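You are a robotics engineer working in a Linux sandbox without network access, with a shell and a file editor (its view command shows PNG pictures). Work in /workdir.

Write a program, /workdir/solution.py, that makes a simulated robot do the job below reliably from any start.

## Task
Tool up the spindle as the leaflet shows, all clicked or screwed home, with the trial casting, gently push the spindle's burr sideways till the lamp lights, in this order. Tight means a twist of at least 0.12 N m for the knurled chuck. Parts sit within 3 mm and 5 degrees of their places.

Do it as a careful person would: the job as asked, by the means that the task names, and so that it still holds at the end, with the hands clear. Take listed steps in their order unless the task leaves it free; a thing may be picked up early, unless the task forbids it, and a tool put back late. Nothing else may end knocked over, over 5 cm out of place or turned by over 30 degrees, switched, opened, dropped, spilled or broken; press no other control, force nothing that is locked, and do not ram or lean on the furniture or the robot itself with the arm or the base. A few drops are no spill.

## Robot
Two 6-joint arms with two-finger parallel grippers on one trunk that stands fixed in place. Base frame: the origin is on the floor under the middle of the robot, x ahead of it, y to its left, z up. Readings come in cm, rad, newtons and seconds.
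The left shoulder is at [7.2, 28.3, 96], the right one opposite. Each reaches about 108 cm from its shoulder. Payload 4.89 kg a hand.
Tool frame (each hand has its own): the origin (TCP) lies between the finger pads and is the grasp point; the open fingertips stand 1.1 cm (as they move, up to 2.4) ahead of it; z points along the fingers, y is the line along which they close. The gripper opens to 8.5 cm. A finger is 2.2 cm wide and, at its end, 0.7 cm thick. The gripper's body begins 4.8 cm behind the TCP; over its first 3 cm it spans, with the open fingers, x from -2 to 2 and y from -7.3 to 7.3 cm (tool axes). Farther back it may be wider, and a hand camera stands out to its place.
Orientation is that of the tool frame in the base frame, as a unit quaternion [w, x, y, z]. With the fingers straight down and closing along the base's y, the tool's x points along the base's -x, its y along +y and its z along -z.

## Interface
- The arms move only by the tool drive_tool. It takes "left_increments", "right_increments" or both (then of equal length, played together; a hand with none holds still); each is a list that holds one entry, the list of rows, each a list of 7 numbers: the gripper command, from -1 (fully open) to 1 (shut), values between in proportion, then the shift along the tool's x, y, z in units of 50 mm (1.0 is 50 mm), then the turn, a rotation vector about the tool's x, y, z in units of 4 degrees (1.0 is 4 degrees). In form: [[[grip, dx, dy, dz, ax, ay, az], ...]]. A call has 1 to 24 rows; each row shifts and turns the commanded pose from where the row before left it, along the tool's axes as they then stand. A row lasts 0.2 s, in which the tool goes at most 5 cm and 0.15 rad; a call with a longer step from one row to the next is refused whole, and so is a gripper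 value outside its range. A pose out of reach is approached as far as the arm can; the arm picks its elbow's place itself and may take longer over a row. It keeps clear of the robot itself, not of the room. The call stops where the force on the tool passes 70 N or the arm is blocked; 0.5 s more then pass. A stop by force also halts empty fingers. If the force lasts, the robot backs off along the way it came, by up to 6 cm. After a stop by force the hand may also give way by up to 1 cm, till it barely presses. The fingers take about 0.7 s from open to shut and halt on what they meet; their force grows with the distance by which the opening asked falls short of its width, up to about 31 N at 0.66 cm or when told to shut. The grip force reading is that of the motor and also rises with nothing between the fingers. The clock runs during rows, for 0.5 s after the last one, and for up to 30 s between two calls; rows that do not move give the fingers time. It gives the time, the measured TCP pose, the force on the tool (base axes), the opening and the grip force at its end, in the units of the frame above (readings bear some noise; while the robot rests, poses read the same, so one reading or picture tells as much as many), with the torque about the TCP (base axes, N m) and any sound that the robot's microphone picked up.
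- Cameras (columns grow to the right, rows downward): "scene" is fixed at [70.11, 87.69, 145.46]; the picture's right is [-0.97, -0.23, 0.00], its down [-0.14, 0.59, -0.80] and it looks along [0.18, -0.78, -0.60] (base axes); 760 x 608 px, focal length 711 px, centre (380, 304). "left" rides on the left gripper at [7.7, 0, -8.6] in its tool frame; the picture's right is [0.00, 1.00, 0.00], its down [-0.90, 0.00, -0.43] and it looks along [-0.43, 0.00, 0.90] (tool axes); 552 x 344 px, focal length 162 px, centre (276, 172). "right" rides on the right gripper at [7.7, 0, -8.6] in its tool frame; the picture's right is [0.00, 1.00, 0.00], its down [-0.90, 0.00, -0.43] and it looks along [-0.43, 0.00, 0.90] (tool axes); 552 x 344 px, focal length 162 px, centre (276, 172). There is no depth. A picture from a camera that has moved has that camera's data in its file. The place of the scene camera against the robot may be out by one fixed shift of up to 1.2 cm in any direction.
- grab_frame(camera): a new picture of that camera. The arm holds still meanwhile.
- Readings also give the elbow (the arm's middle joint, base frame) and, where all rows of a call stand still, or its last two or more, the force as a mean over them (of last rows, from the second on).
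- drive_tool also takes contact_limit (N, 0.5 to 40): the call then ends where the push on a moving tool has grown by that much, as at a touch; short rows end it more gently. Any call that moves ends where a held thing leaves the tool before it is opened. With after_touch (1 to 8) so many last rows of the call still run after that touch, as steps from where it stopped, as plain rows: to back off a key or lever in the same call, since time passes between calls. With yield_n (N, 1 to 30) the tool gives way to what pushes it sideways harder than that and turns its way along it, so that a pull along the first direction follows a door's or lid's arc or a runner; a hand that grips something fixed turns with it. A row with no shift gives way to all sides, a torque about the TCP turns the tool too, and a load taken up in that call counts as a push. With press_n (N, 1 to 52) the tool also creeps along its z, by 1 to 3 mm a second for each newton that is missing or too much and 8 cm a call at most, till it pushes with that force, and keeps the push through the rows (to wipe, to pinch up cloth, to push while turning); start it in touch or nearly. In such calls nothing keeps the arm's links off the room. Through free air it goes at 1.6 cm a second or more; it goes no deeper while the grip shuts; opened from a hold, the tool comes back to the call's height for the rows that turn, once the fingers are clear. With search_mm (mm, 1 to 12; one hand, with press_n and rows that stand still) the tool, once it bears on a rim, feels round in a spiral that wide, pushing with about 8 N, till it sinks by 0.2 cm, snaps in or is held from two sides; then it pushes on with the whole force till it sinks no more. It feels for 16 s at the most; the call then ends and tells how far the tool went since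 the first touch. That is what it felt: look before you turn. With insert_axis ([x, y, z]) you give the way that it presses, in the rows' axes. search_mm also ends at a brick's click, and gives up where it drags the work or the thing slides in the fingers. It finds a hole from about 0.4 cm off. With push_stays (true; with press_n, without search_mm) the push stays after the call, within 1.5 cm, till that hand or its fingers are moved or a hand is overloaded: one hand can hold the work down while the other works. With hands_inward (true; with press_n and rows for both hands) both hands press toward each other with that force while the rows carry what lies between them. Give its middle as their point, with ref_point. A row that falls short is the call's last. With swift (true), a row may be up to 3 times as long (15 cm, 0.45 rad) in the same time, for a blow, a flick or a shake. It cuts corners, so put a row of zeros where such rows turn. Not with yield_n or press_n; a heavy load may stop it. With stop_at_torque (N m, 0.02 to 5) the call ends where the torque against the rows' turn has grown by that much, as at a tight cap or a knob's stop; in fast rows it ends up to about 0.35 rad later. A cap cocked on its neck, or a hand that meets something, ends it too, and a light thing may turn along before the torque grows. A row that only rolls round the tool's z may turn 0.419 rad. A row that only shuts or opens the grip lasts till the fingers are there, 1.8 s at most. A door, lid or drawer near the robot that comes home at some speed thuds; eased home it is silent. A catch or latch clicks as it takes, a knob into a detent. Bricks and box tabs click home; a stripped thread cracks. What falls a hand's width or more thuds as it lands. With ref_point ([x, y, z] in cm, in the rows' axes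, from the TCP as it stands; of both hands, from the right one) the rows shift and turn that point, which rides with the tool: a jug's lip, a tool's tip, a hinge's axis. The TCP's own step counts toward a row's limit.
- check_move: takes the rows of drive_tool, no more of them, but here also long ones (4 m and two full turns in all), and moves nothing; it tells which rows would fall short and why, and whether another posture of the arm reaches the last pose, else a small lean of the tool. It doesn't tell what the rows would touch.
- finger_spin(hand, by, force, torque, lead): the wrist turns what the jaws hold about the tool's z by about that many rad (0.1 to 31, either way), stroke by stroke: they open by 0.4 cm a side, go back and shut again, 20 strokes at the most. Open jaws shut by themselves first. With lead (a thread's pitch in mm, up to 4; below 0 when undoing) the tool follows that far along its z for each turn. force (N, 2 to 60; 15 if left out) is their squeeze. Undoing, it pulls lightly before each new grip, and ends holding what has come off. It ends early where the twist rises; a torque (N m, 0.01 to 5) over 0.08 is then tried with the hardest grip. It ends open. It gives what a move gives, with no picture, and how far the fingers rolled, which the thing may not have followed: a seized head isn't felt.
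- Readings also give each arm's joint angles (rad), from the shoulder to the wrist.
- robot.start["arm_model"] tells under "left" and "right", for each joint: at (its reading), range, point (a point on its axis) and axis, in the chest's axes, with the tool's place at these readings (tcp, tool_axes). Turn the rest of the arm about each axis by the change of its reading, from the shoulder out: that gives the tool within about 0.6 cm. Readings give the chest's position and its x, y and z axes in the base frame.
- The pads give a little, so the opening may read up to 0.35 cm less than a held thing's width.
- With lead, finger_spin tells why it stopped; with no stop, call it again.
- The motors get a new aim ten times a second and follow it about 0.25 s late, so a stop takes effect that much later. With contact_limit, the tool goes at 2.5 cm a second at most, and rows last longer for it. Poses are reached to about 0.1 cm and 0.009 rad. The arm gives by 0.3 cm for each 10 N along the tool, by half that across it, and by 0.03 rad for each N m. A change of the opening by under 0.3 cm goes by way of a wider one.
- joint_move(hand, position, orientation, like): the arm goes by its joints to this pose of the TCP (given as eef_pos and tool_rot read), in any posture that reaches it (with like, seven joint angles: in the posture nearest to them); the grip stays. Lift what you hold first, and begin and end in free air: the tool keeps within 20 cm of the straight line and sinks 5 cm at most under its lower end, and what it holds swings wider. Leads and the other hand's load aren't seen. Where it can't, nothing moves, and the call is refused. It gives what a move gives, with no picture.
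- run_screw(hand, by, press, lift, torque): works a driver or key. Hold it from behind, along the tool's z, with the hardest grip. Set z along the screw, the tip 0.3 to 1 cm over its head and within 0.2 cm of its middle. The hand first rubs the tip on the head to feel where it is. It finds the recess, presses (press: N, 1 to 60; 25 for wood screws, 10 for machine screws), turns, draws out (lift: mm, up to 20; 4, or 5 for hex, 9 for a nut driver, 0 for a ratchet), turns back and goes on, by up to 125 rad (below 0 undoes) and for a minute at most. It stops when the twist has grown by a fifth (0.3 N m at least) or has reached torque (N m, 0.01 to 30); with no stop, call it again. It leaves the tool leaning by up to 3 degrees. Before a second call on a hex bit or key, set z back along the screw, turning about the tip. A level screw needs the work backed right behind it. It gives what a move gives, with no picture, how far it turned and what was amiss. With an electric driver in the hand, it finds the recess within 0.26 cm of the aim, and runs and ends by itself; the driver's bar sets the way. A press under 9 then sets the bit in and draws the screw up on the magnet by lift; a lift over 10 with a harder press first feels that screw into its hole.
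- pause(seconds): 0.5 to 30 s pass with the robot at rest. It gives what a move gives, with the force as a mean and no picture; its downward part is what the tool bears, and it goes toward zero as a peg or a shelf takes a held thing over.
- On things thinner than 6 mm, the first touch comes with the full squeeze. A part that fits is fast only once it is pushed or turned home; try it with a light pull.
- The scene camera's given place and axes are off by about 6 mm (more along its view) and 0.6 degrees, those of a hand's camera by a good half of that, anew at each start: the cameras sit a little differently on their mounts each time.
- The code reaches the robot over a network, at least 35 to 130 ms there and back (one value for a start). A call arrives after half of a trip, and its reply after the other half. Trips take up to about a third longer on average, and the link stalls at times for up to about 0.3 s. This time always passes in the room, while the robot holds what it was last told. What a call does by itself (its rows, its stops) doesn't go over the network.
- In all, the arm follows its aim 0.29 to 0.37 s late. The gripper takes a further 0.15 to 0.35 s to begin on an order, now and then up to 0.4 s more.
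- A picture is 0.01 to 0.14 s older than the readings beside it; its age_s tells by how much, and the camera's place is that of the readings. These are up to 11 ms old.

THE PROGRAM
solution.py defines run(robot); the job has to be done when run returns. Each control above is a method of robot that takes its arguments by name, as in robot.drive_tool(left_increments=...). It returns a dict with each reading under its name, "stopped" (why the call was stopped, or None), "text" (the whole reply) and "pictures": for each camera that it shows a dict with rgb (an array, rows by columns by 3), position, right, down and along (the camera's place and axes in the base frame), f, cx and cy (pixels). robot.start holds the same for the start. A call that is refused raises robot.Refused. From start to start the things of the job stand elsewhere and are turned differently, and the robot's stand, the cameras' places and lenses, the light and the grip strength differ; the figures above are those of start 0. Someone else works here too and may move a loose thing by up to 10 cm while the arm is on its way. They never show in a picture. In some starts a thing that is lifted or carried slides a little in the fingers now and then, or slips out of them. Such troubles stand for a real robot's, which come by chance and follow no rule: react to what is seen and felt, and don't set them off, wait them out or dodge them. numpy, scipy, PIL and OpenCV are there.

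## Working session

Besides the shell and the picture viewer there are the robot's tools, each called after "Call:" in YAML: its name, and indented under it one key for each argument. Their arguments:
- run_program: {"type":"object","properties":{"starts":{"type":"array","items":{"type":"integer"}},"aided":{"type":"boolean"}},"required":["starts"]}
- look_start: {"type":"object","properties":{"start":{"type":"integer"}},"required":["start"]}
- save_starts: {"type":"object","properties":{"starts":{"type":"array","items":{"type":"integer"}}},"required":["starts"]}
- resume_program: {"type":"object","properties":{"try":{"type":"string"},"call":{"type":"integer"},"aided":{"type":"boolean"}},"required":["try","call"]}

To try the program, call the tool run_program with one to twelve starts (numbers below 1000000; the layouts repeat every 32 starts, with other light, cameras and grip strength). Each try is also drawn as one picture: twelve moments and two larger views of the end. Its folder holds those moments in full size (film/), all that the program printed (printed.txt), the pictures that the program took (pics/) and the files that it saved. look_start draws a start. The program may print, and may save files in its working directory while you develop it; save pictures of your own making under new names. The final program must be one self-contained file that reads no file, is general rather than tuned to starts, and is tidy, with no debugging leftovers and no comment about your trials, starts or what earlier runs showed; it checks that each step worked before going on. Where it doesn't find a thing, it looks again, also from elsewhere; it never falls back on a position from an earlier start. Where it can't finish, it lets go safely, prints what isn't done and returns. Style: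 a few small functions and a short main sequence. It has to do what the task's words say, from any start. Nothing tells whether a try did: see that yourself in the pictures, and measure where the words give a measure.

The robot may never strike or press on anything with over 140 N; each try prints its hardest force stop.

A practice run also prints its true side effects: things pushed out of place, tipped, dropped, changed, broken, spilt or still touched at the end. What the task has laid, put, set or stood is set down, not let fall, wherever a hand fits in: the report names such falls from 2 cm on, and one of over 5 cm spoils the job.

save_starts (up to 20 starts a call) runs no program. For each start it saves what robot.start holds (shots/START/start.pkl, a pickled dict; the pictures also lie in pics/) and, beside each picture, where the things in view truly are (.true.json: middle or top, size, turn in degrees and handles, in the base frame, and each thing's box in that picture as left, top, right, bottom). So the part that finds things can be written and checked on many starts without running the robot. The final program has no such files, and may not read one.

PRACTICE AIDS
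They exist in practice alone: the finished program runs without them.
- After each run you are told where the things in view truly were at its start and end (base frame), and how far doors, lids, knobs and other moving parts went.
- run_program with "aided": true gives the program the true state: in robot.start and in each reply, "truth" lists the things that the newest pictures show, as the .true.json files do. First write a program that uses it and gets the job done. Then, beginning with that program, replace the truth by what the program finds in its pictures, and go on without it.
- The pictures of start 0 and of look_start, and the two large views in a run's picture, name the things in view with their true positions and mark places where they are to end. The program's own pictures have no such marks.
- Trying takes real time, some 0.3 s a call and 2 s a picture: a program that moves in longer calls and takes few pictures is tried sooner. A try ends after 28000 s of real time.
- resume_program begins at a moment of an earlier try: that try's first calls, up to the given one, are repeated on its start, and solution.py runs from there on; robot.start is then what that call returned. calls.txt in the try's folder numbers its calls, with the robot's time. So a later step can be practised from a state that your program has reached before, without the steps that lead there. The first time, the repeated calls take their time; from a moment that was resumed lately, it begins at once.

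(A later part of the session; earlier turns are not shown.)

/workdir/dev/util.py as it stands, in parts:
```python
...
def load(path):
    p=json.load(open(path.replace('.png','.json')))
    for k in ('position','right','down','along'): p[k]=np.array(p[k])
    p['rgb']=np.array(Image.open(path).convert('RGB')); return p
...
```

View /workdir/runs/017_start1/film.png

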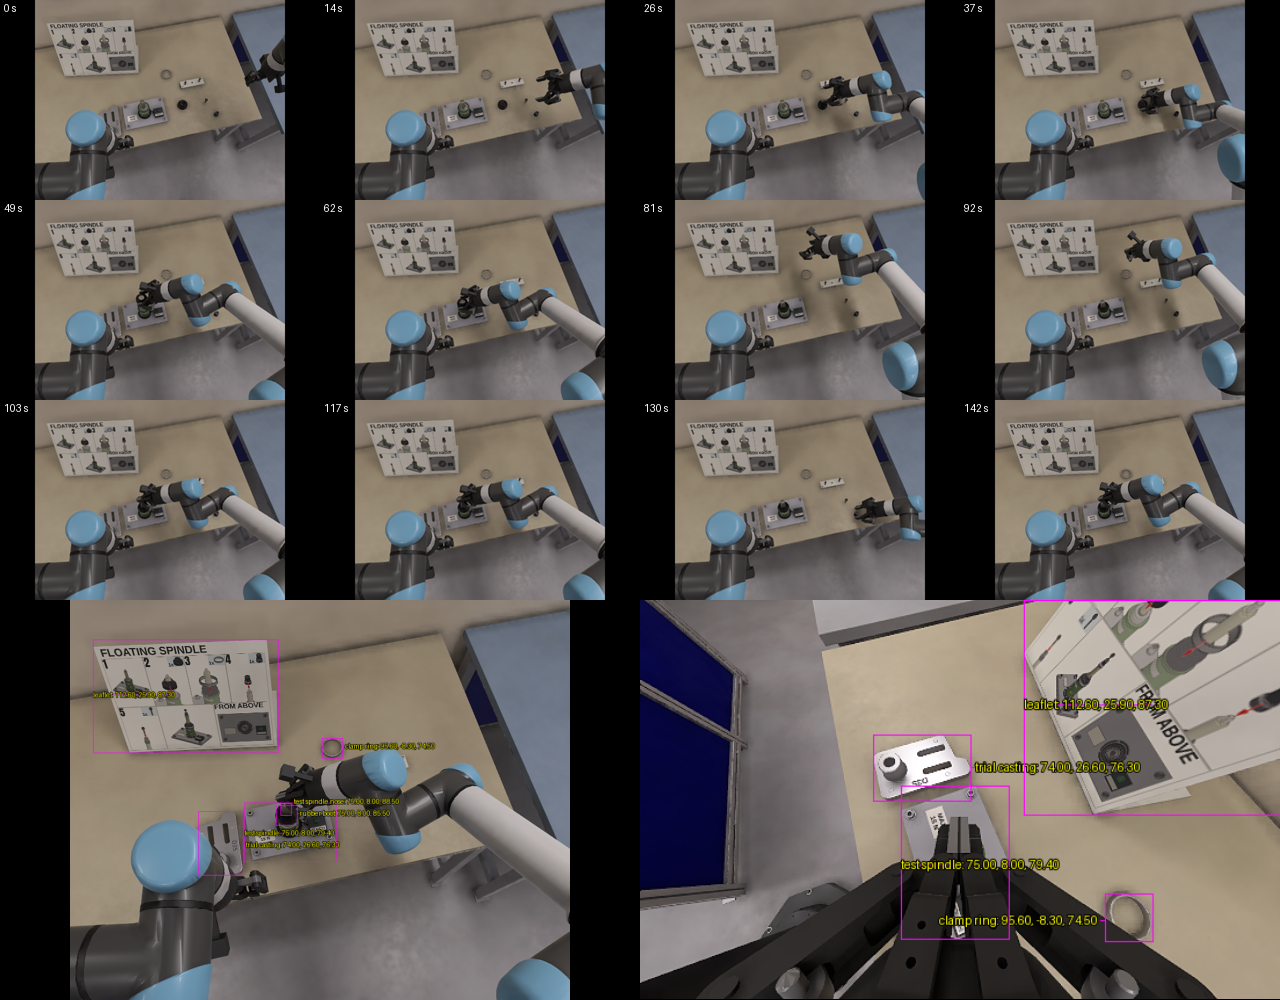

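```bash
cd /workdir; mkdir -p src; cat > src/a_base.py <<'E'
"""Tool up the floating spindle (boot, ring, chuck, burr) and try it with the casting.

Lengths are in cm, forces in N, headings and tilts in degrees.
"""
from collections import namedtuple

import cv2
import numpy as np
from scipy import ndimage
from scipy.optimize import least_squares
from scipy.spatial.transform import Rotation

UP = np.array([0.0, 0.0, 1.0])


class Trouble(Exception):
    """A step did not work."""


# ---------------------------------------------------------------- geometry

def unit(v):
    return v / np.linalg.norm(v, axis=-1, keepdims=True)


def level(heading):
    """The horizontal unit vector with this heading."""
    h = np.radians(heading)
    return np.stack([np.cos(h), np.sin(h), 0 * h], axis=-1)


def bearing(v):
    return np.degrees(np.arctan2(v[1], v[0]))


def turned(rotvec):
    return Rotation.from_rotvec(rotvec).as_matrix()


def attitude(heading, tilt):
    """Tool axes with the camera on the heading's side and the fingers leaning that way by tilt."""
    ahead, t = level(heading), np.radians(tilt)
    z = ahead * np.sin(t) - UP * np.cos(t)
    x = ahead * np.cos(t) + UP * np.sin(t)
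    return np.column_stack([x, np.cross(z, x), z])


class Pose(namedtuple("Pose", "p heading tilt")):
    """A place and attitude of the TCP, with the jaws closing along a level line."""

    @property
    def axes(self):
        return attitude(self.heading, self.tilt)

    def shifted(self, by):
        return self._replace(p=self.p + by)

    def at_height(self, z):
        return self.shifted((z - self.p[2]) * UP)


def finger_reach(opening):
    """How far the fingertips stand ahead of the TCP."""
    return np.sqrt(5.7 ** 2 - (opening / 2 - 0.63) ** 2) - 3.3

E
cat > src/b_arm.py <<'E'

# ---------------------------------------------------------------- the arms

class Arm:
    """One arm: its latest readings, its reach and its basic moves."""

    UPPER, FORE, OFFSET, WRIST, HAND = 42.5, 39.2, 13.4, 10.0, 24.2
    ROLL_LIMIT = 168

    def __init__(self, robot, side):
        self.robot, self.side, self.grip = robot, side, -1.0
        self.inward = np.array(1 if side == "right" else -1)
        self.base = np.add(robot.start["chest position"], robot.start["arm_model"][side]["point"][0])
        self.mount = np.zeros(6)
        self.heard = ""
        self.read(robot.start)

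    def read(self, reply):
        w, x, y, z = reply[self.side + "_tool_rot"]
        self.axes = Rotation.from_quat([x, y, z, w]).as_matrix()
        self.p = np.array(reply[self.side + "_eef_pos"])
        self.force = np.array(reply[self.side + "_ft_force"])
        self.opening = reply[self.side + "_grip_width"]
        self.joints = list(reply[self.side + "_joint angles"])
        self.stopped = reply["stopped"]
        self.heard += " ".join(line for line in reply["text"].splitlines() if line.startswith("heard"))

    @property
    def pose(self):
        heading = bearing(np.cross(UP, self.axes[:, 1]))
        return Pose(self.p, heading, np.degrees(np.arctan2(self.axes[:, 2] @ level(heading), -self.axes[2, 2])))

    def links(self, pose):
        """Elbow, forearm's end, wrist joints and wrist roll at a pose; None if it is out of reach."""
        x, _, z = pose.axes.T
        outer = pose.p - self.HAND * z
        reach = outer - self.base
        swing = bearing(reach) - self.inward * np.degrees(np.arcsin(self.OFFSET / np.hypot(*reach[:2])))
        across = level(swing + 90)
        if abs(z @ across) > 0.93:
            return None
        link = unit(np.cross(z, across))
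        inner = outer - self.WRIST * link
        end = inner - self.inward * self.OFFSET * across
        span = np.linalg.norm(end - self.base)
        roll = np.degrees(np.arctan2(np.cross(-link, x) @ z, -link @ x))
        if not 30 < span < self.UPPER + self.FORE - 0.6 or abs(roll) > self.ROLL_LIMIT:
            return None
        along = (self.UPPER ** 2 - self.FORE ** 2 + span ** 2) / (2 * span)
        way = (end - self.base) / span
        elbow = self.base + along * way + np.sqrt(self.UPPER ** 2 - along ** 2) * np.cross(way, across)
        return elbow, end, inner, outer, roll
E
python3 - <<'E'
import sys,pickle; sys.path.insert(0,'dev')
exec(open('src/a_base.py').read()+open('src/b_arm.py').read())
np.set_printoptions(precision=2,suppress=True)
class R: start=pickle.load(open('shots/0/start.pkl','rb'))
for s in ('left','right'):
    A=Arm(R,s); print(A.pose, A.links(A.pose), R.start[s+'_elbow'],np.degrees(A.joints[-1]))
print(A.links(Pose(np.array([66.01,8.03,100.04]),0,45)), [24.14,-27.42,131.53],np.degrees(-2.641))
print(A.links(Pose(np.array([70,-25,100.]),70,45)), np.degrees(1.75))
A.ROLL_LIMIT=180
import numpy as np
src=open('src/b_arm.py').read().replace('0.93','0.999'); exec(src); A=Arm(R,'right'); A.ROLL_LIMIT=180
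print(A.links(Pose(np.array([74.25,3.15,88.47]),80,85)), np.degrees(2.88))
E
ls -la --time-style=full-iso runs/01[0-7]*/ -d
```

```text
Pose(p=array([ 62.75,  33.44, 113.47]), heading=np.float64(180.0), tilt=np.float64(0.0)) (array([ 12.58,  42.57, 137.99]), array([ 51.64,  45.93, 137.67]), array([ 52.79,  32.58, 137.67]), array([ 62.75,  33.44, 137.67]), np.float64(4.924510080001216)) [12.56, 42.02, 138.11] -4.927437038125079
Pose(p=array([ 52.1 , -20.6 , 109.85]), heading=np.float64(180.0), tilt=np.float64(0.0)) (array([  6.08, -41.99, 138.51]), array([ 44.48, -35.48, 134.05]), array([ 42.24, -22.27, 134.05]), array([ 52.1 , -20.6 , 134.05]), np.float64(9.614347006841745)) [5.85, -41.22, 138.36] 9.625690958197831
(array([ 24.47, -27.75, 131.53]), array([ 50.88,  -7.37, 110.94]), array([ 42.69,   3.24, 110.94]), array([ 48.9 ,   8.03, 117.15]), np.float64(-151.38012166126617)) [24.14, -27.42, 131.53] -151.3181536940504
(array([ 19.  , -44.86, 136.37]), array([ 51.58, -52.04, 115.8 ]), array([ 54.47, -38.95, 115.8 ]), array([ 64.15, -41.08, 117.11]), np.float64(100.66450538660207)) 100.26761414789407
(array([ 45.08, -37.18, 112.01]), array([ 68.87, -34.24,  81.  ]), array([ 67.22, -20.94,  81.  ]), array([ 70.06, -20.59,  90.58]), np.float64(164.12224503305154)) 165.0118449976771
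drwxr-xr-x 4 agent agent 4096 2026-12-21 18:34:42.254953249 +0000 runs/010_start1/
drwxr-xr-x 4 agent agent 4096 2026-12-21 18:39:53.998965842 +0000 runs/011_start1/
drwxr-xr-x 4 agent agent 4096 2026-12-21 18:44:46.842977671 +0000 runs/012_start1/
drwxr-xr-x 4 agent agent 4096 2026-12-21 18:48:45.246987302 +0000 runs/013_start1/
drwxr-xr-x 4 agent agent 4096 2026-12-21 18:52:17.838995889 +0000 runs/014_start1/
drwxr-xr-x 4 agent agent 4096 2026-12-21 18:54:40.619001657 +0000 runs/015_start1/
drwxr-xr-x 4 agent agent 4096 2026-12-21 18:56:47.571006785 +0000 runs/016_start1/
drwxr-xr-x 4 agent agent 4096 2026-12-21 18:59:41.355013805 +0000 runs/017_start1/
```

```bash
cd /workdir; ls; ls src dev runs; cat src/a_base.py; cat src/b_arm.py
```

```text
dev
pics
runs
shots
solution.py
src
start0
dev:
e1.py
e10.py
e11.py
e12.py
e13.py
e14.py
e2.py
e3.py
e4.py
e5.py
e6.py
e7.py
e8.py
e9.py
lib0.py
m0.png
m1.png
m2.png
m3.png
mont.py
tab.py
util.py
v.png
z.png

runs:
002_start1
004_start0
005_start1
006_start1
007_start1
008_start1
009_start1
010_start1
011_start1
012_start1
013_start1
014_start1
015_start1
016_start1
017_start1

src:
a_base.py
b_arm.py
"""Tool up the floating spindle (boot, ring, chuck, burr) and try it with the casting.

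Lengths are in cm, forces in N, headings and tilts in degrees.
"""
from collections import namedtuple

import cv2
import numpy as np
from scipy import ndimage
from scipy.optimize import least_squares
from scipy.spatial.transform import Rotation

UP = np.array([0.0, 0.0, 1.0])


class Trouble(Exception):
    """A step did not work."""


# ---------------------------------------------------------------- geometry

def unit(v):
    return v / np.linalg.norm(v, axis=-1, keepdims=True)


def level(heading):
    """The horizontal unit vector with this heading."""
    h = np.radians(heading)
    return np.stack([np.cos(h), np.sin(h), 0 * h], axis=-1)


def bearing(v):
    return np.degrees(np.arctan2(v[1], v[0]))


def turned(rotvec):
    return Rotation.from_rotvec(rotvec).as_matrix()


def attitude(heading, tilt):
    """Tool axes with the camera on the heading's side and the fingers leaning that way by tilt."""
    ahead, t = level(heading), np.radians(tilt)
    z = ahead * np.sin(t) - UP * np.cos(t)
    x = ahead * np.cos(t) + UP * np.sin(t)
    return np.column_stack([x, np.cross(z, x), z])


class Pose(namedtuple("Pose", "p heading tilt")):
    """A place and attitude of the TCP, with the jaws closing along a level line."""

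    @property
    def axes(self):
        return attitude(self.heading, self.tilt)

    def shifted(self, by):
        return self._replace(p=self.p + by)

    def at_height(self, z):
        return self.shifted((z - self.p[2]) * UP)


def finger_reach(opening):
    """How far the fingertips stand ahead of the TCP."""
    return np.sqrt(5.7 ** 2 - (opening / 2 - 0.63) ** 2) - 3.3


# ---------------------------------------------------------------- the arms

class Arm:
    """One arm: its latest readings, its reach and its basic moves."""

    UPPER, FORE, OFFSET, WRIST, HAND = 42.5, 39.2, 13.4, 10.0, 24.2
    ROLL_LIMIT = 168

    def __init__(self, robot, side):
        self.robot, self.side, self.grip = robot, side, -1.0
        self.inward = np.array(1 if side == "right" else -1)
        self.base = np.add(robot.start["chest position"], robot.start["arm_model"][side]["point"][0])
        self.mount = np.zeros(6)
        self.heard = ""
        self.read(robot.start)

    def read(self, reply):
        w, x, y, z = reply[self.side + "_tool_rot"]
        self.axes = Rotation.from_quat([x, y, z, w]).as_matrix()
        self.p = np.array(reply[self.side + "_eef_pos"])
        self.force = np.array(reply[self.side + "_ft_force"])
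        self.opening = reply[self.side + "_grip_width"]
        self.joints = list(reply[self.side + "_joint angles"])
        self.stopped = reply["stopped"]
        self.heard += " ".join(line for line in reply["text"].splitlines() if line.startswith("heard"))

    @property
    def pose(self):
        heading = bearing(np.cross(UP, self.axes[:, 1]))
        return Pose(self.p, heading, np.degrees(np.arctan2(self.axes[:, 2] @ level(heading), -self.axes[2, 2])))

    def links(self, pose):
        """Elbow, forearm's end, wrist joints and wrist roll at a pose; None if it is out of reach."""
        x, _, z = pose.axes.T
        outer = pose.p - self.HAND * z
        reach = outer - self.base
        swing = bearing(reach) - self.inward * np.degrees(np.arcsin(self.OFFSET / np.hypot(*reach[:2])))
        across = level(swing + 90)
        if abs(z @ across) > 0.93:
            return None
        link = unit(np.cross(z, across))
        inner = outer - self.WRIST * link
        end = inner - self.inward * self.OFFSET * across
        span = np.linalg.norm(end - self.base)
        roll = np.degrees(np.arctan2(np.cross(-link, x) @ z, -link @ x))
        if not 30 < span < self.UPPER + self.FORE - 0.6 or abs(roll) > self.ROLL_LIMIT:
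            return None
        along = (self.UPPER ** 2 - self.FORE ** 2 + span ** 2) / (2 * span)
        way = (end - self.base) / span
        elbow = self.base + along * way + np.sqrt(self.UPPER ** 2 - along ** 2) * np.cross(way, across)
        return elbow, end, inner, outer, roll
```

```bash
cd /workdir; cat dev/lib0.py; cat dev/util.py; cat dev/mont.py; ls shots/0 shots/0/pics; cat shots/0/pics/*scene*.true.json | head -c 3000
```

```text
import numpy as np, cv2, pickle, time
from scipy.spatial.transform import Rotation as Rot
np.set_printoptions(precision=2, suppress=True, linewidth=200)
UP=np.array([0,0,1.0])
def quat2R(q): return Rot.from_quat([q[1],q[2],q[3],q[0]]).as_matrix()
def R2quat(R):
    q=Rot.from_matrix(R).as_quat(); return [float(q[3]),float(q[0]),float(q[1]),float(q[2])]
def aim(heading,tilt):
    "fingers lean by tilt (deg) toward heading (deg); camera on the heading side (above)"
    h,t=np.radians(heading),np.radians(tilt)
    f=np.array([np.cos(h),np.sin(h),0])
    z=f*np.sin(t)-UP*np.cos(t); x=f*np.cos(t)+UP*np.sin(t)
    return np.column_stack([x,np.cross(z,x),z])
class Arm:
    def __init__(s,robot,hand):
        s.robot,s.hand=robot,hand; s.grip=-1.0; s.take(robot.start)
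    def take(s,r):
        s.r=r; h=s.hand
        s.p=np.array(r[h+'_eef_pos'],float); s.R=quat2R(r[h+'_tool_rot'])
        s.F=np.array(r[h+'_ft_force'],float); s.T=np.array(r[h+'_ft_torque'],float); s.w=r[h+'_grip_width']; s.q=np.array(r[h+'_joint angles'])
        return r
    def rows(s,p,R,step=4.5,turn=0.14,p0=None,R0=None):
        p0=s.p if p0 is None else p0; R0=s.R if R0 is None else R0
        d=np.array(p,float)-p0; rv=Rot.from_matrix(R0.T@R).as_rotvec()
        n=max(1,int(np.ceil(max(np.linalg.norm(d)/step,np.linalg.norm(rv)/turn))))
        out=[]
        for i in range(n):
            Ri=R0@Rot.from_rotvec(rv*i/n).as_matrix()
            out.append([s.grip,*(Ri.T@d/n/5),*(np.degrees(rv)/n/4)])
        return [[float(v) for v in r] for r in out]
    def drive(s,rows,**k):
        for i in range(0,len(rows),24):
            r=s.take(s.robot.drive_tool(**{s.hand+'_increments':[rows[i:i+24]]},**k))
            if r['stopped']: break
        return r
    def go(s,p=None,R=None,step=4.5,**k):
        return s.drive(s.rows(s.p if p is None else p,s.R if R is None else R,step),**k)
    def by(s,d,step=4.5,**k): return s.go(s.p+np.array(d,float),None,step,**k)
    def jaw(s,w):
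        s.grip=float(np.clip(1-2*w/8.5,-1,1)); return s.drive([[s.grip,0,0,0,0,0,0]])
    def still(s,n=3,**k): return s.drive([[s.grip,0,0,0,0,0,0]]*n,**k)
    def look(s,cam=None):
        r=s.robot.grab_frame(camera=cam or s.hand); s.last=r; return r['pictures'][cam or s.hand]
    def say(s,tag=''):
        extra=[l for l in s.r['text'].split('\n') if not l.startswith(("left_","right_","chest","t:","right joints","left joints"))]
        print(tag,'t',s.r['t'],'p',s.p,'F',s.F,'T',s.T,'w',s.w,'gf',s.r[s.hand+'_grasp_force'],'|',' / '.join(extra))
def truth(r): return {t['name']:t for t in r.get('truth',[])} if isinstance(r.get('truth'),list) else r.get('truth')
def fine(A,p,R=None,n=3):
    R=A.R if R is None else R
    A.drive(A.rows(p,R)+[[A.grip,0,0,0,0,0,0]]*2)
    for i in range(n):
        e=np.linalg.norm(A.p-p); a=np.linalg.norm(Rot.from_matrix(A.R.T@R).as_rotvec())
        if e<0.03 and a<0.004: break
        A.drive(A.rows(p,R)+[[A.grip,0,0,0,0,0,0]]*2)
def where(A,name):
    A.look(); 
    T={t['name']:t for t in A.last['truth']}
    if name not in T:
        A.look('scene'); T={t['name']:t for t in A.last['truth']}
    print('   truth',T.get(name)); return np.array(T[name]['centre']) if name in T else None
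def jm(A,p,R=None):
    A.take(A.robot.joint_move(hand=A.hand,position=[float(v) for v in p],orientation=R2quat(A.R if R is None else R)))
def press(A,n,N,d=-UP,**k):
    return A.still(n,press_n=N,insert_axis=[float(v) for v in A.R.T@np.array(d,float)],**k)
def fwd(h): return np.array([np.cos(np.radians(h)),np.sin(np.radians(h)),0])
def pick(A,name,h,t,ahead,z,w):
    R=aim(h,t); f=fwd(h)
    A.look('scene'); T={q['name']:q for q in A.last['truth']}
    A.jaw(w)
    c=np.array(T[name]['centre'])
    A.go([c[0],c[1],max(A.p[2],95)],R); A.go([c[0],c[1],85],R); c=where(A,name)
    A.go(np.array([c[0],c[1],z+4])-ahead*f,R); c=where(A,name)
    jm(A,np.array([c[0],c[1],z+1.5])-ahead*f,R); A.look()
    A.go(np.array([c[0],c[1],z])-ahead*f,R,step=0.5,contact_limit=4); A.say('down'); A.look()
    A.jaw(0); A.say('shut'); A.look()
    off=(c-A.p)@f
    A.by([0,0,3]); A.say('lift'); where(A,name)
    return off
def center(A,name,S,z):
    for i in range(2):
        c=where(A,name); d=np.array(S)-c; d[2]=0
        p=A.p+d; p[2]=z; jm(A,p)
    A.say('centered')
import json,numpy as np,cv2,pickle
from PIL import Image
np.set_printoptions(precision=3, suppress=True, linewidth=200)
def load(path):
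    p=json.load(open(path.replace('.png','.json')))
    for k in ('position','right','down','along'): p[k]=np.array(p[k])
    p['rgb']=np.array(Image.open(path).convert('RGB')); return p
def rectify(p,origin,ex,ey,xr,yr,s=40):
    xs=np.arange(xr[0],xr[1],1/s); ys=np.arange(yr[1],yr[0],-1/s)
    X,Y=np.meshgrid(xs,ys); P=np.array(origin)+X[...,None]*np.array(ex)+Y[...,None]*np.array(ey)-p['position']
    z=P@p['along']; u=p['cx']+p['f']*(P@p['right'])/z-0.5; v=p['cy']+p['f']*(P@p['down'])/z-0.5
    im=cv2.remap(p['rgb'],u.astype('f4'),v.astype('f4'),cv2.INTER_CUBIC)
    for x in range(int(np.ceil(xr[0])),int(xr[1])+1):
        c=int((x-xr[0])*s); cv2.line(im,(c,0),(c,12),(255,0,0),1); cv2.putText(im,str(x),(c+2,22),0,0.35,(255,0,0))
        for y in range(int(np.ceil(yr[0])),int(yr[1])+1): cv2.circle(im,(c,int((yr[1]-y)*s)),1,(0,255,255),-1)
    for y in range(int(np.ceil(yr[0])),int(yr[1])+1):
        c=int((yr[1]-y)*s); cv2.line(im,(0,c),(12,c),(255,0,0),1); cv2.putText(im,str(y),(14,c+4),0,0.35,(255,0,0))
    return im
import sys,glob
from PIL import Image, ImageDraw
def mont(files,out,cols=3,scale=1.0,crop=None):
    ims=[]
    for f in files:
        im=Image.open(f).convert('RGB')
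        if crop: im=im.crop(crop)
        im=im.resize((int(im.width*scale),int(im.height*scale)),Image.LANCZOS)
        ImageDraw.Draw(im).text((3,3),f.split('/')[-1],fill=(255,255,0)); ims.append(im)
    w=max(i.width for i in ims);h=max(i.height for i in ims)
    W=Image.new('RGB',(w*min(cols,len(ims)),h*((len(ims)+cols-1)//cols)))
    for i,im in enumerate(ims): W.paste(im,((i%cols)*w,(i//cols)*h))
    W.save(out)
if __name__=='__main__':
    cols=int(sys.argv[1]); sc=float(sys.argv[2]); crop=None if sys.argv[3]=='-' else tuple(map(int,sys.argv[3].split(',')))
    mont(sys.argv[4:],'dev/v.png',cols,sc,crop)
shots/0:
pics
start.pkl

shots/0/pics:
000_left.json
000_left.png
000_left.true.json
000_right.json
000_right.png
000_right.true.json
000_scene.json
000_scene.png
000_scene.true.json
{"time_s": 0.0, "things": [{"name": "rubber boot", "centre": [72.2, -27.5, 75.6], "size": [5.2, 5.2, 3.2], "yaw": -175.0, "tilt": 0, "foot_top_z": [74.0, 77.2], "box": [497, 232, 526, 259]}, {"name": "clamp ring", "centre": [72.8, -14.9, 74.5], "size": [5.9, 5.9, 1.1], "yaw": 118.0, "tilt": 0, "foot_top_z": [74.0, 75.1], "box": [484, 274, 519, 299]}, {"name": "knurled chuck", "centre": [97.0, 13.2, 75.6], "size": [2.4, 2.4, 3.2], "yaw": -36.0, "tilt": 0, "foot_top_z": [74.0, 77.2], "box": [311, 353, 328, 378]}, {"name": "round burr", "centre": [90.0, 15.4, 76.4], "size": [1.6, 1.6, 4.8], "yaw": 91.0, "tilt": 0, "foot_top_z": [74.0, 78.7], "box": [356, 364, 367, 391]}, {"name": "trial casting", "centre": [85.8, 27.5, 76.3], "size": [17.0, 10.0, 4.6], "yaw": 173.0, "tilt": 0, "foot_top_z": [74.0, 78.6], "handles": [[80.8, 28.1, 77.4]], "box": [312, 409, 441, 503]}, {"name": "test spindle", "centre": [80.0, 8.0, 79.4], "size": [22.0, 14.0, 10.9], "yaw": -90.0, "tilt": 0, "foot_top_z": [74.0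, 84.9], "box": [376, 302, 493, 428]}, {"name": "test spindle nose", "centre": [80.0, 8.0, 88.5], "moves": "turns", "axis": [0.0, 1.0, 0.0], "pivot": [80.0, 8.0, 84.6], "now": 0.0, "shut_open": [-4.0, 4.0], "box": [435, 261, 453, 314]}, {"name": "test spindle gimbal", "centre": [80.0, 8.0, 84.6], "moves": "turns", "axis": [1.0, 0.0, 0.0], "pivot": [80.0, 8.0, 84.6], "now": 0.0, "shut_open": [-4.0, 4.0], "box": [434, 307, 451, 315]}]}
```

View /workdir/start0/pics/000_scene.png

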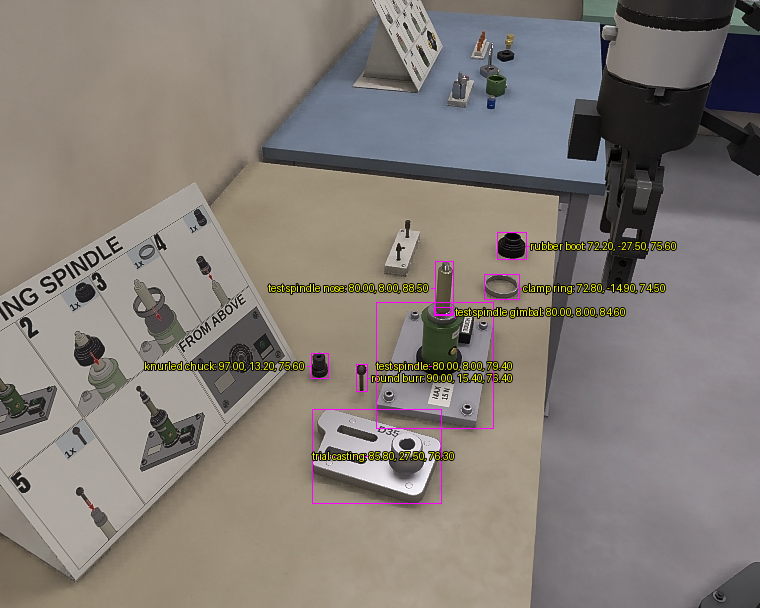

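```bash
cd /workdir; python3 dev/mont.py 4 0.6 - $(for i in 0 1 2 3 4 5 6 7 8 9 10 11; do echo shots/$i/pics/000_scene.png; done); cp dev/v.png dev/m0.png; python3 dev/mont.py 4 0.85 - $(for i in 0 1 2 3 4 5 ; do echo shots/$i/pics/000_left.png shots/$i/pics/000_right.png; done); cp dev/v.png dev/m1.png; cat shots/0/pics/000_left.json; ls runs/014_start1 runs/014_start1/pics; cat dev/e14.py
```

```text
{"position": [55.04, 33.37, 122.01], "right": [-0.0003, 1.0, -0.0008], "down": [0.9031, 0.0007, 0.4294], "along": [0.4294, -0.0006, -0.9031], "f": 162.1, "cx": 276.0, "cy": 172.0, "age_s": 0.096}runs/014_start1:
calls.txt
film
film.png
pics
printed.txt
solution.py

runs/014_start1/pics:
225_right.json
225_right.png
234_left.json
234_left.png
236_left.json
236_left.png
242_left.json
242_left.png
248_left.json
248_left.png
249_right.json
249_right.png
252_right.json
252_right.png
253_left.json
253_left.png
256_right.json
256_right.png
257_left.json
257_left.png
260_right.json
260_right.png
261_left.json
261_left.png
264_right.json
264_right.png
265_left.json
265_left.png
268_right.json
268_right.png
269_left.json
269_left.png
273_right.json
273_right.png
274_left.json
274_left.png
277_right.json
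277_right.png
278_left.json
278_left.png
281_right.json
281_right.png
282_left.json
282_left.png
285_right.json
285_right.png
286_left.json
286_left.png
289_right.json
289_right.png
290_left.json
290_left.png
293_right.json
293_right.png
294_left.json
294_left.png
297_right.json
297_right.png
298_left.json
298_left.png
299_scene.json
299_scene.png
301_right.json
301_right.png
302_left.json
302_left.png
def run(robot):
    A=Arm(robot,'right'); A.grip=1
    S=np.array([75,8,0.]); center(A,'knurled chuck',S,95.7)
    p0=A.p.copy(); R=aim(70,45); f=fwd(70); l=fwd(160)
    for d in (0.35*l,0.25*l,0.2*l,0.15*l,0.1*l):
        jm(A,p0+d,R); s=A.p-p0
        press(A,10,3); print(s,end=' '); A.say('press'); where(A,'knurled chuck')
        A.by([0,0,1.5],step=0.3,contact_limit=6); A.say('lift')
```

View /workdir/dev/m0.png

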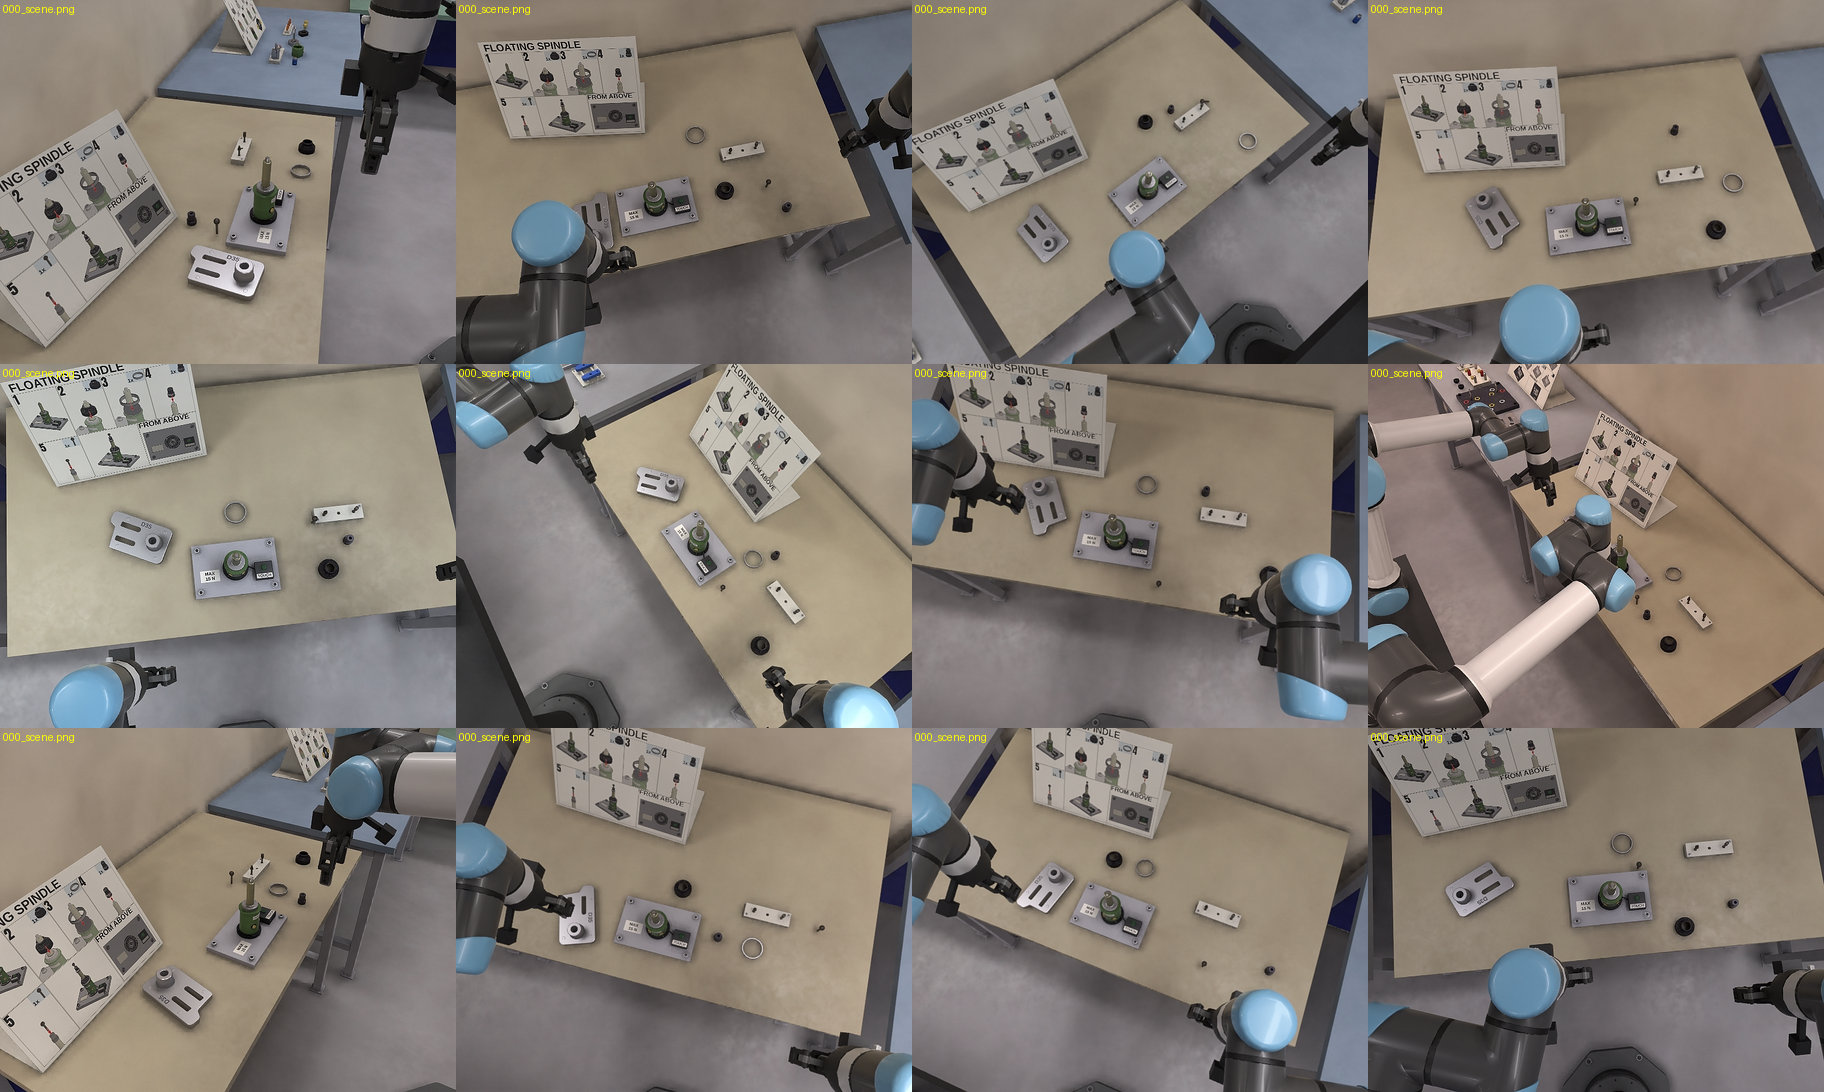

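View /workdir/dev/m1.png

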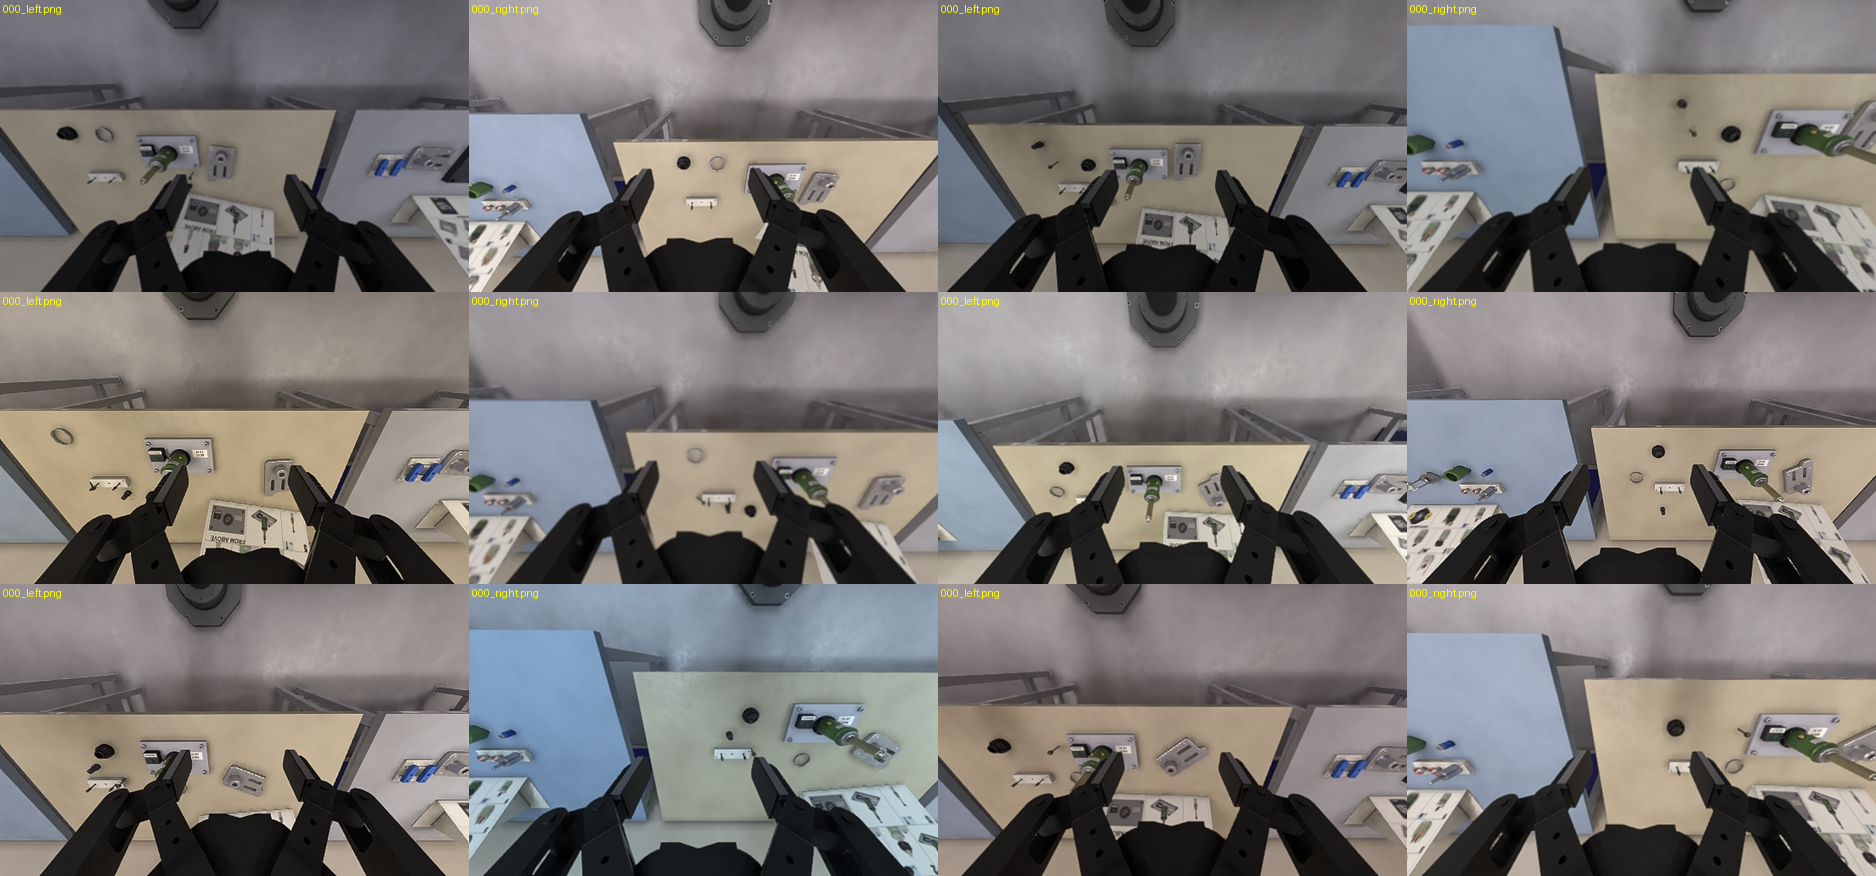

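```bash
cd /workdir; for r in runs/0*; do echo $r $(ls $r/pics/*.png 2>/dev/null | wc -l); done; ls runs/008_start1/pics/*.png runs/010_start1/pics/*.png | tr '\n' ' '; python3 dev/mont.py 4 0.85 - $(ls runs/008_start1/pics/*right.png | head -20)
```

```text
runs/002_start1 3
runs/004_start0 11
runs/005_start1 9
runs/006_start1 3
runs/007_start1 7
runs/008_start1 22
runs/009_start1 1
runs/010_start1 27
runs/011_start1 7
runs/012_start1 15
runs/013_start1 26
runs/014_start1 33
runs/015_start1 1
runs/016_start1 7
runs/017_start1 1
runs/008_start1/pics/075_scene.png runs/008_start1/pics/081_right.png runs/008_start1/pics/082_scene.png runs/008_start1/pics/087_right.png runs/008_start1/pics/089_right.png runs/008_start1/pics/091_right.png runs/008_start1/pics/093_right.png runs/008_start1/pics/096_right.png runs/008_start1/pics/098_right.png runs/008_start1/pics/103_right.png runs/008_start1/pics/105_right.png runs/008_start1/pics/108_right.png runs/008_start1/pics/117_right.png runs/008_start1/pics/121_right.png runs/008_start1/pics/122_scene.png runs/008_start1/pics/126_right.png runs/008_start1/pics/128_right.png runs/008_start1/pics/131_right.png runs/008_start1/pics/133_right.png runs/008_start1/pics/135_right.png runs/008_start1/pics/137_right.png runs/008_start1/pics/142_right.png runs/010_start1/pics/065_right.png runs/010_start1/pics/073_right.png runs/010_start1/pics/074_scene.png runs/010_start1/pics/079_right.png runs/010_start1/pics/081_right.png runs/010_start1/pics/083_right.png runs/010_start1/pics/085_right.png runs/010_start1/pics/088_right.png runs/010_start1/pics/090_right.png runs/010_start1/pics/095_right.png runs/010_start1/pics/097_right.png runs/010_start1/pics/101_right.png runs/010_start1/pics/103_right.png runs/010_start1/pics/109_right.png runs/010_start1/pics/115_right.png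 runs/010_start1/pics/119_right.png runs/010_start1/pics/120_scene.png runs/010_start1/pics/124_right.png runs/010_start1/pics/127_right.png runs/010_start1/pics/129_right.png runs/010_start1/pics/131_right.png runs/010_start1/pics/133_right.png runs/010_start1/pics/135_right.png runs/010_start1/pics/140_right.png runs/010_start1/pics/142_right.png runs/010_start1/pics/147_right.png runs/010_start1/pics/149_right.png 
```

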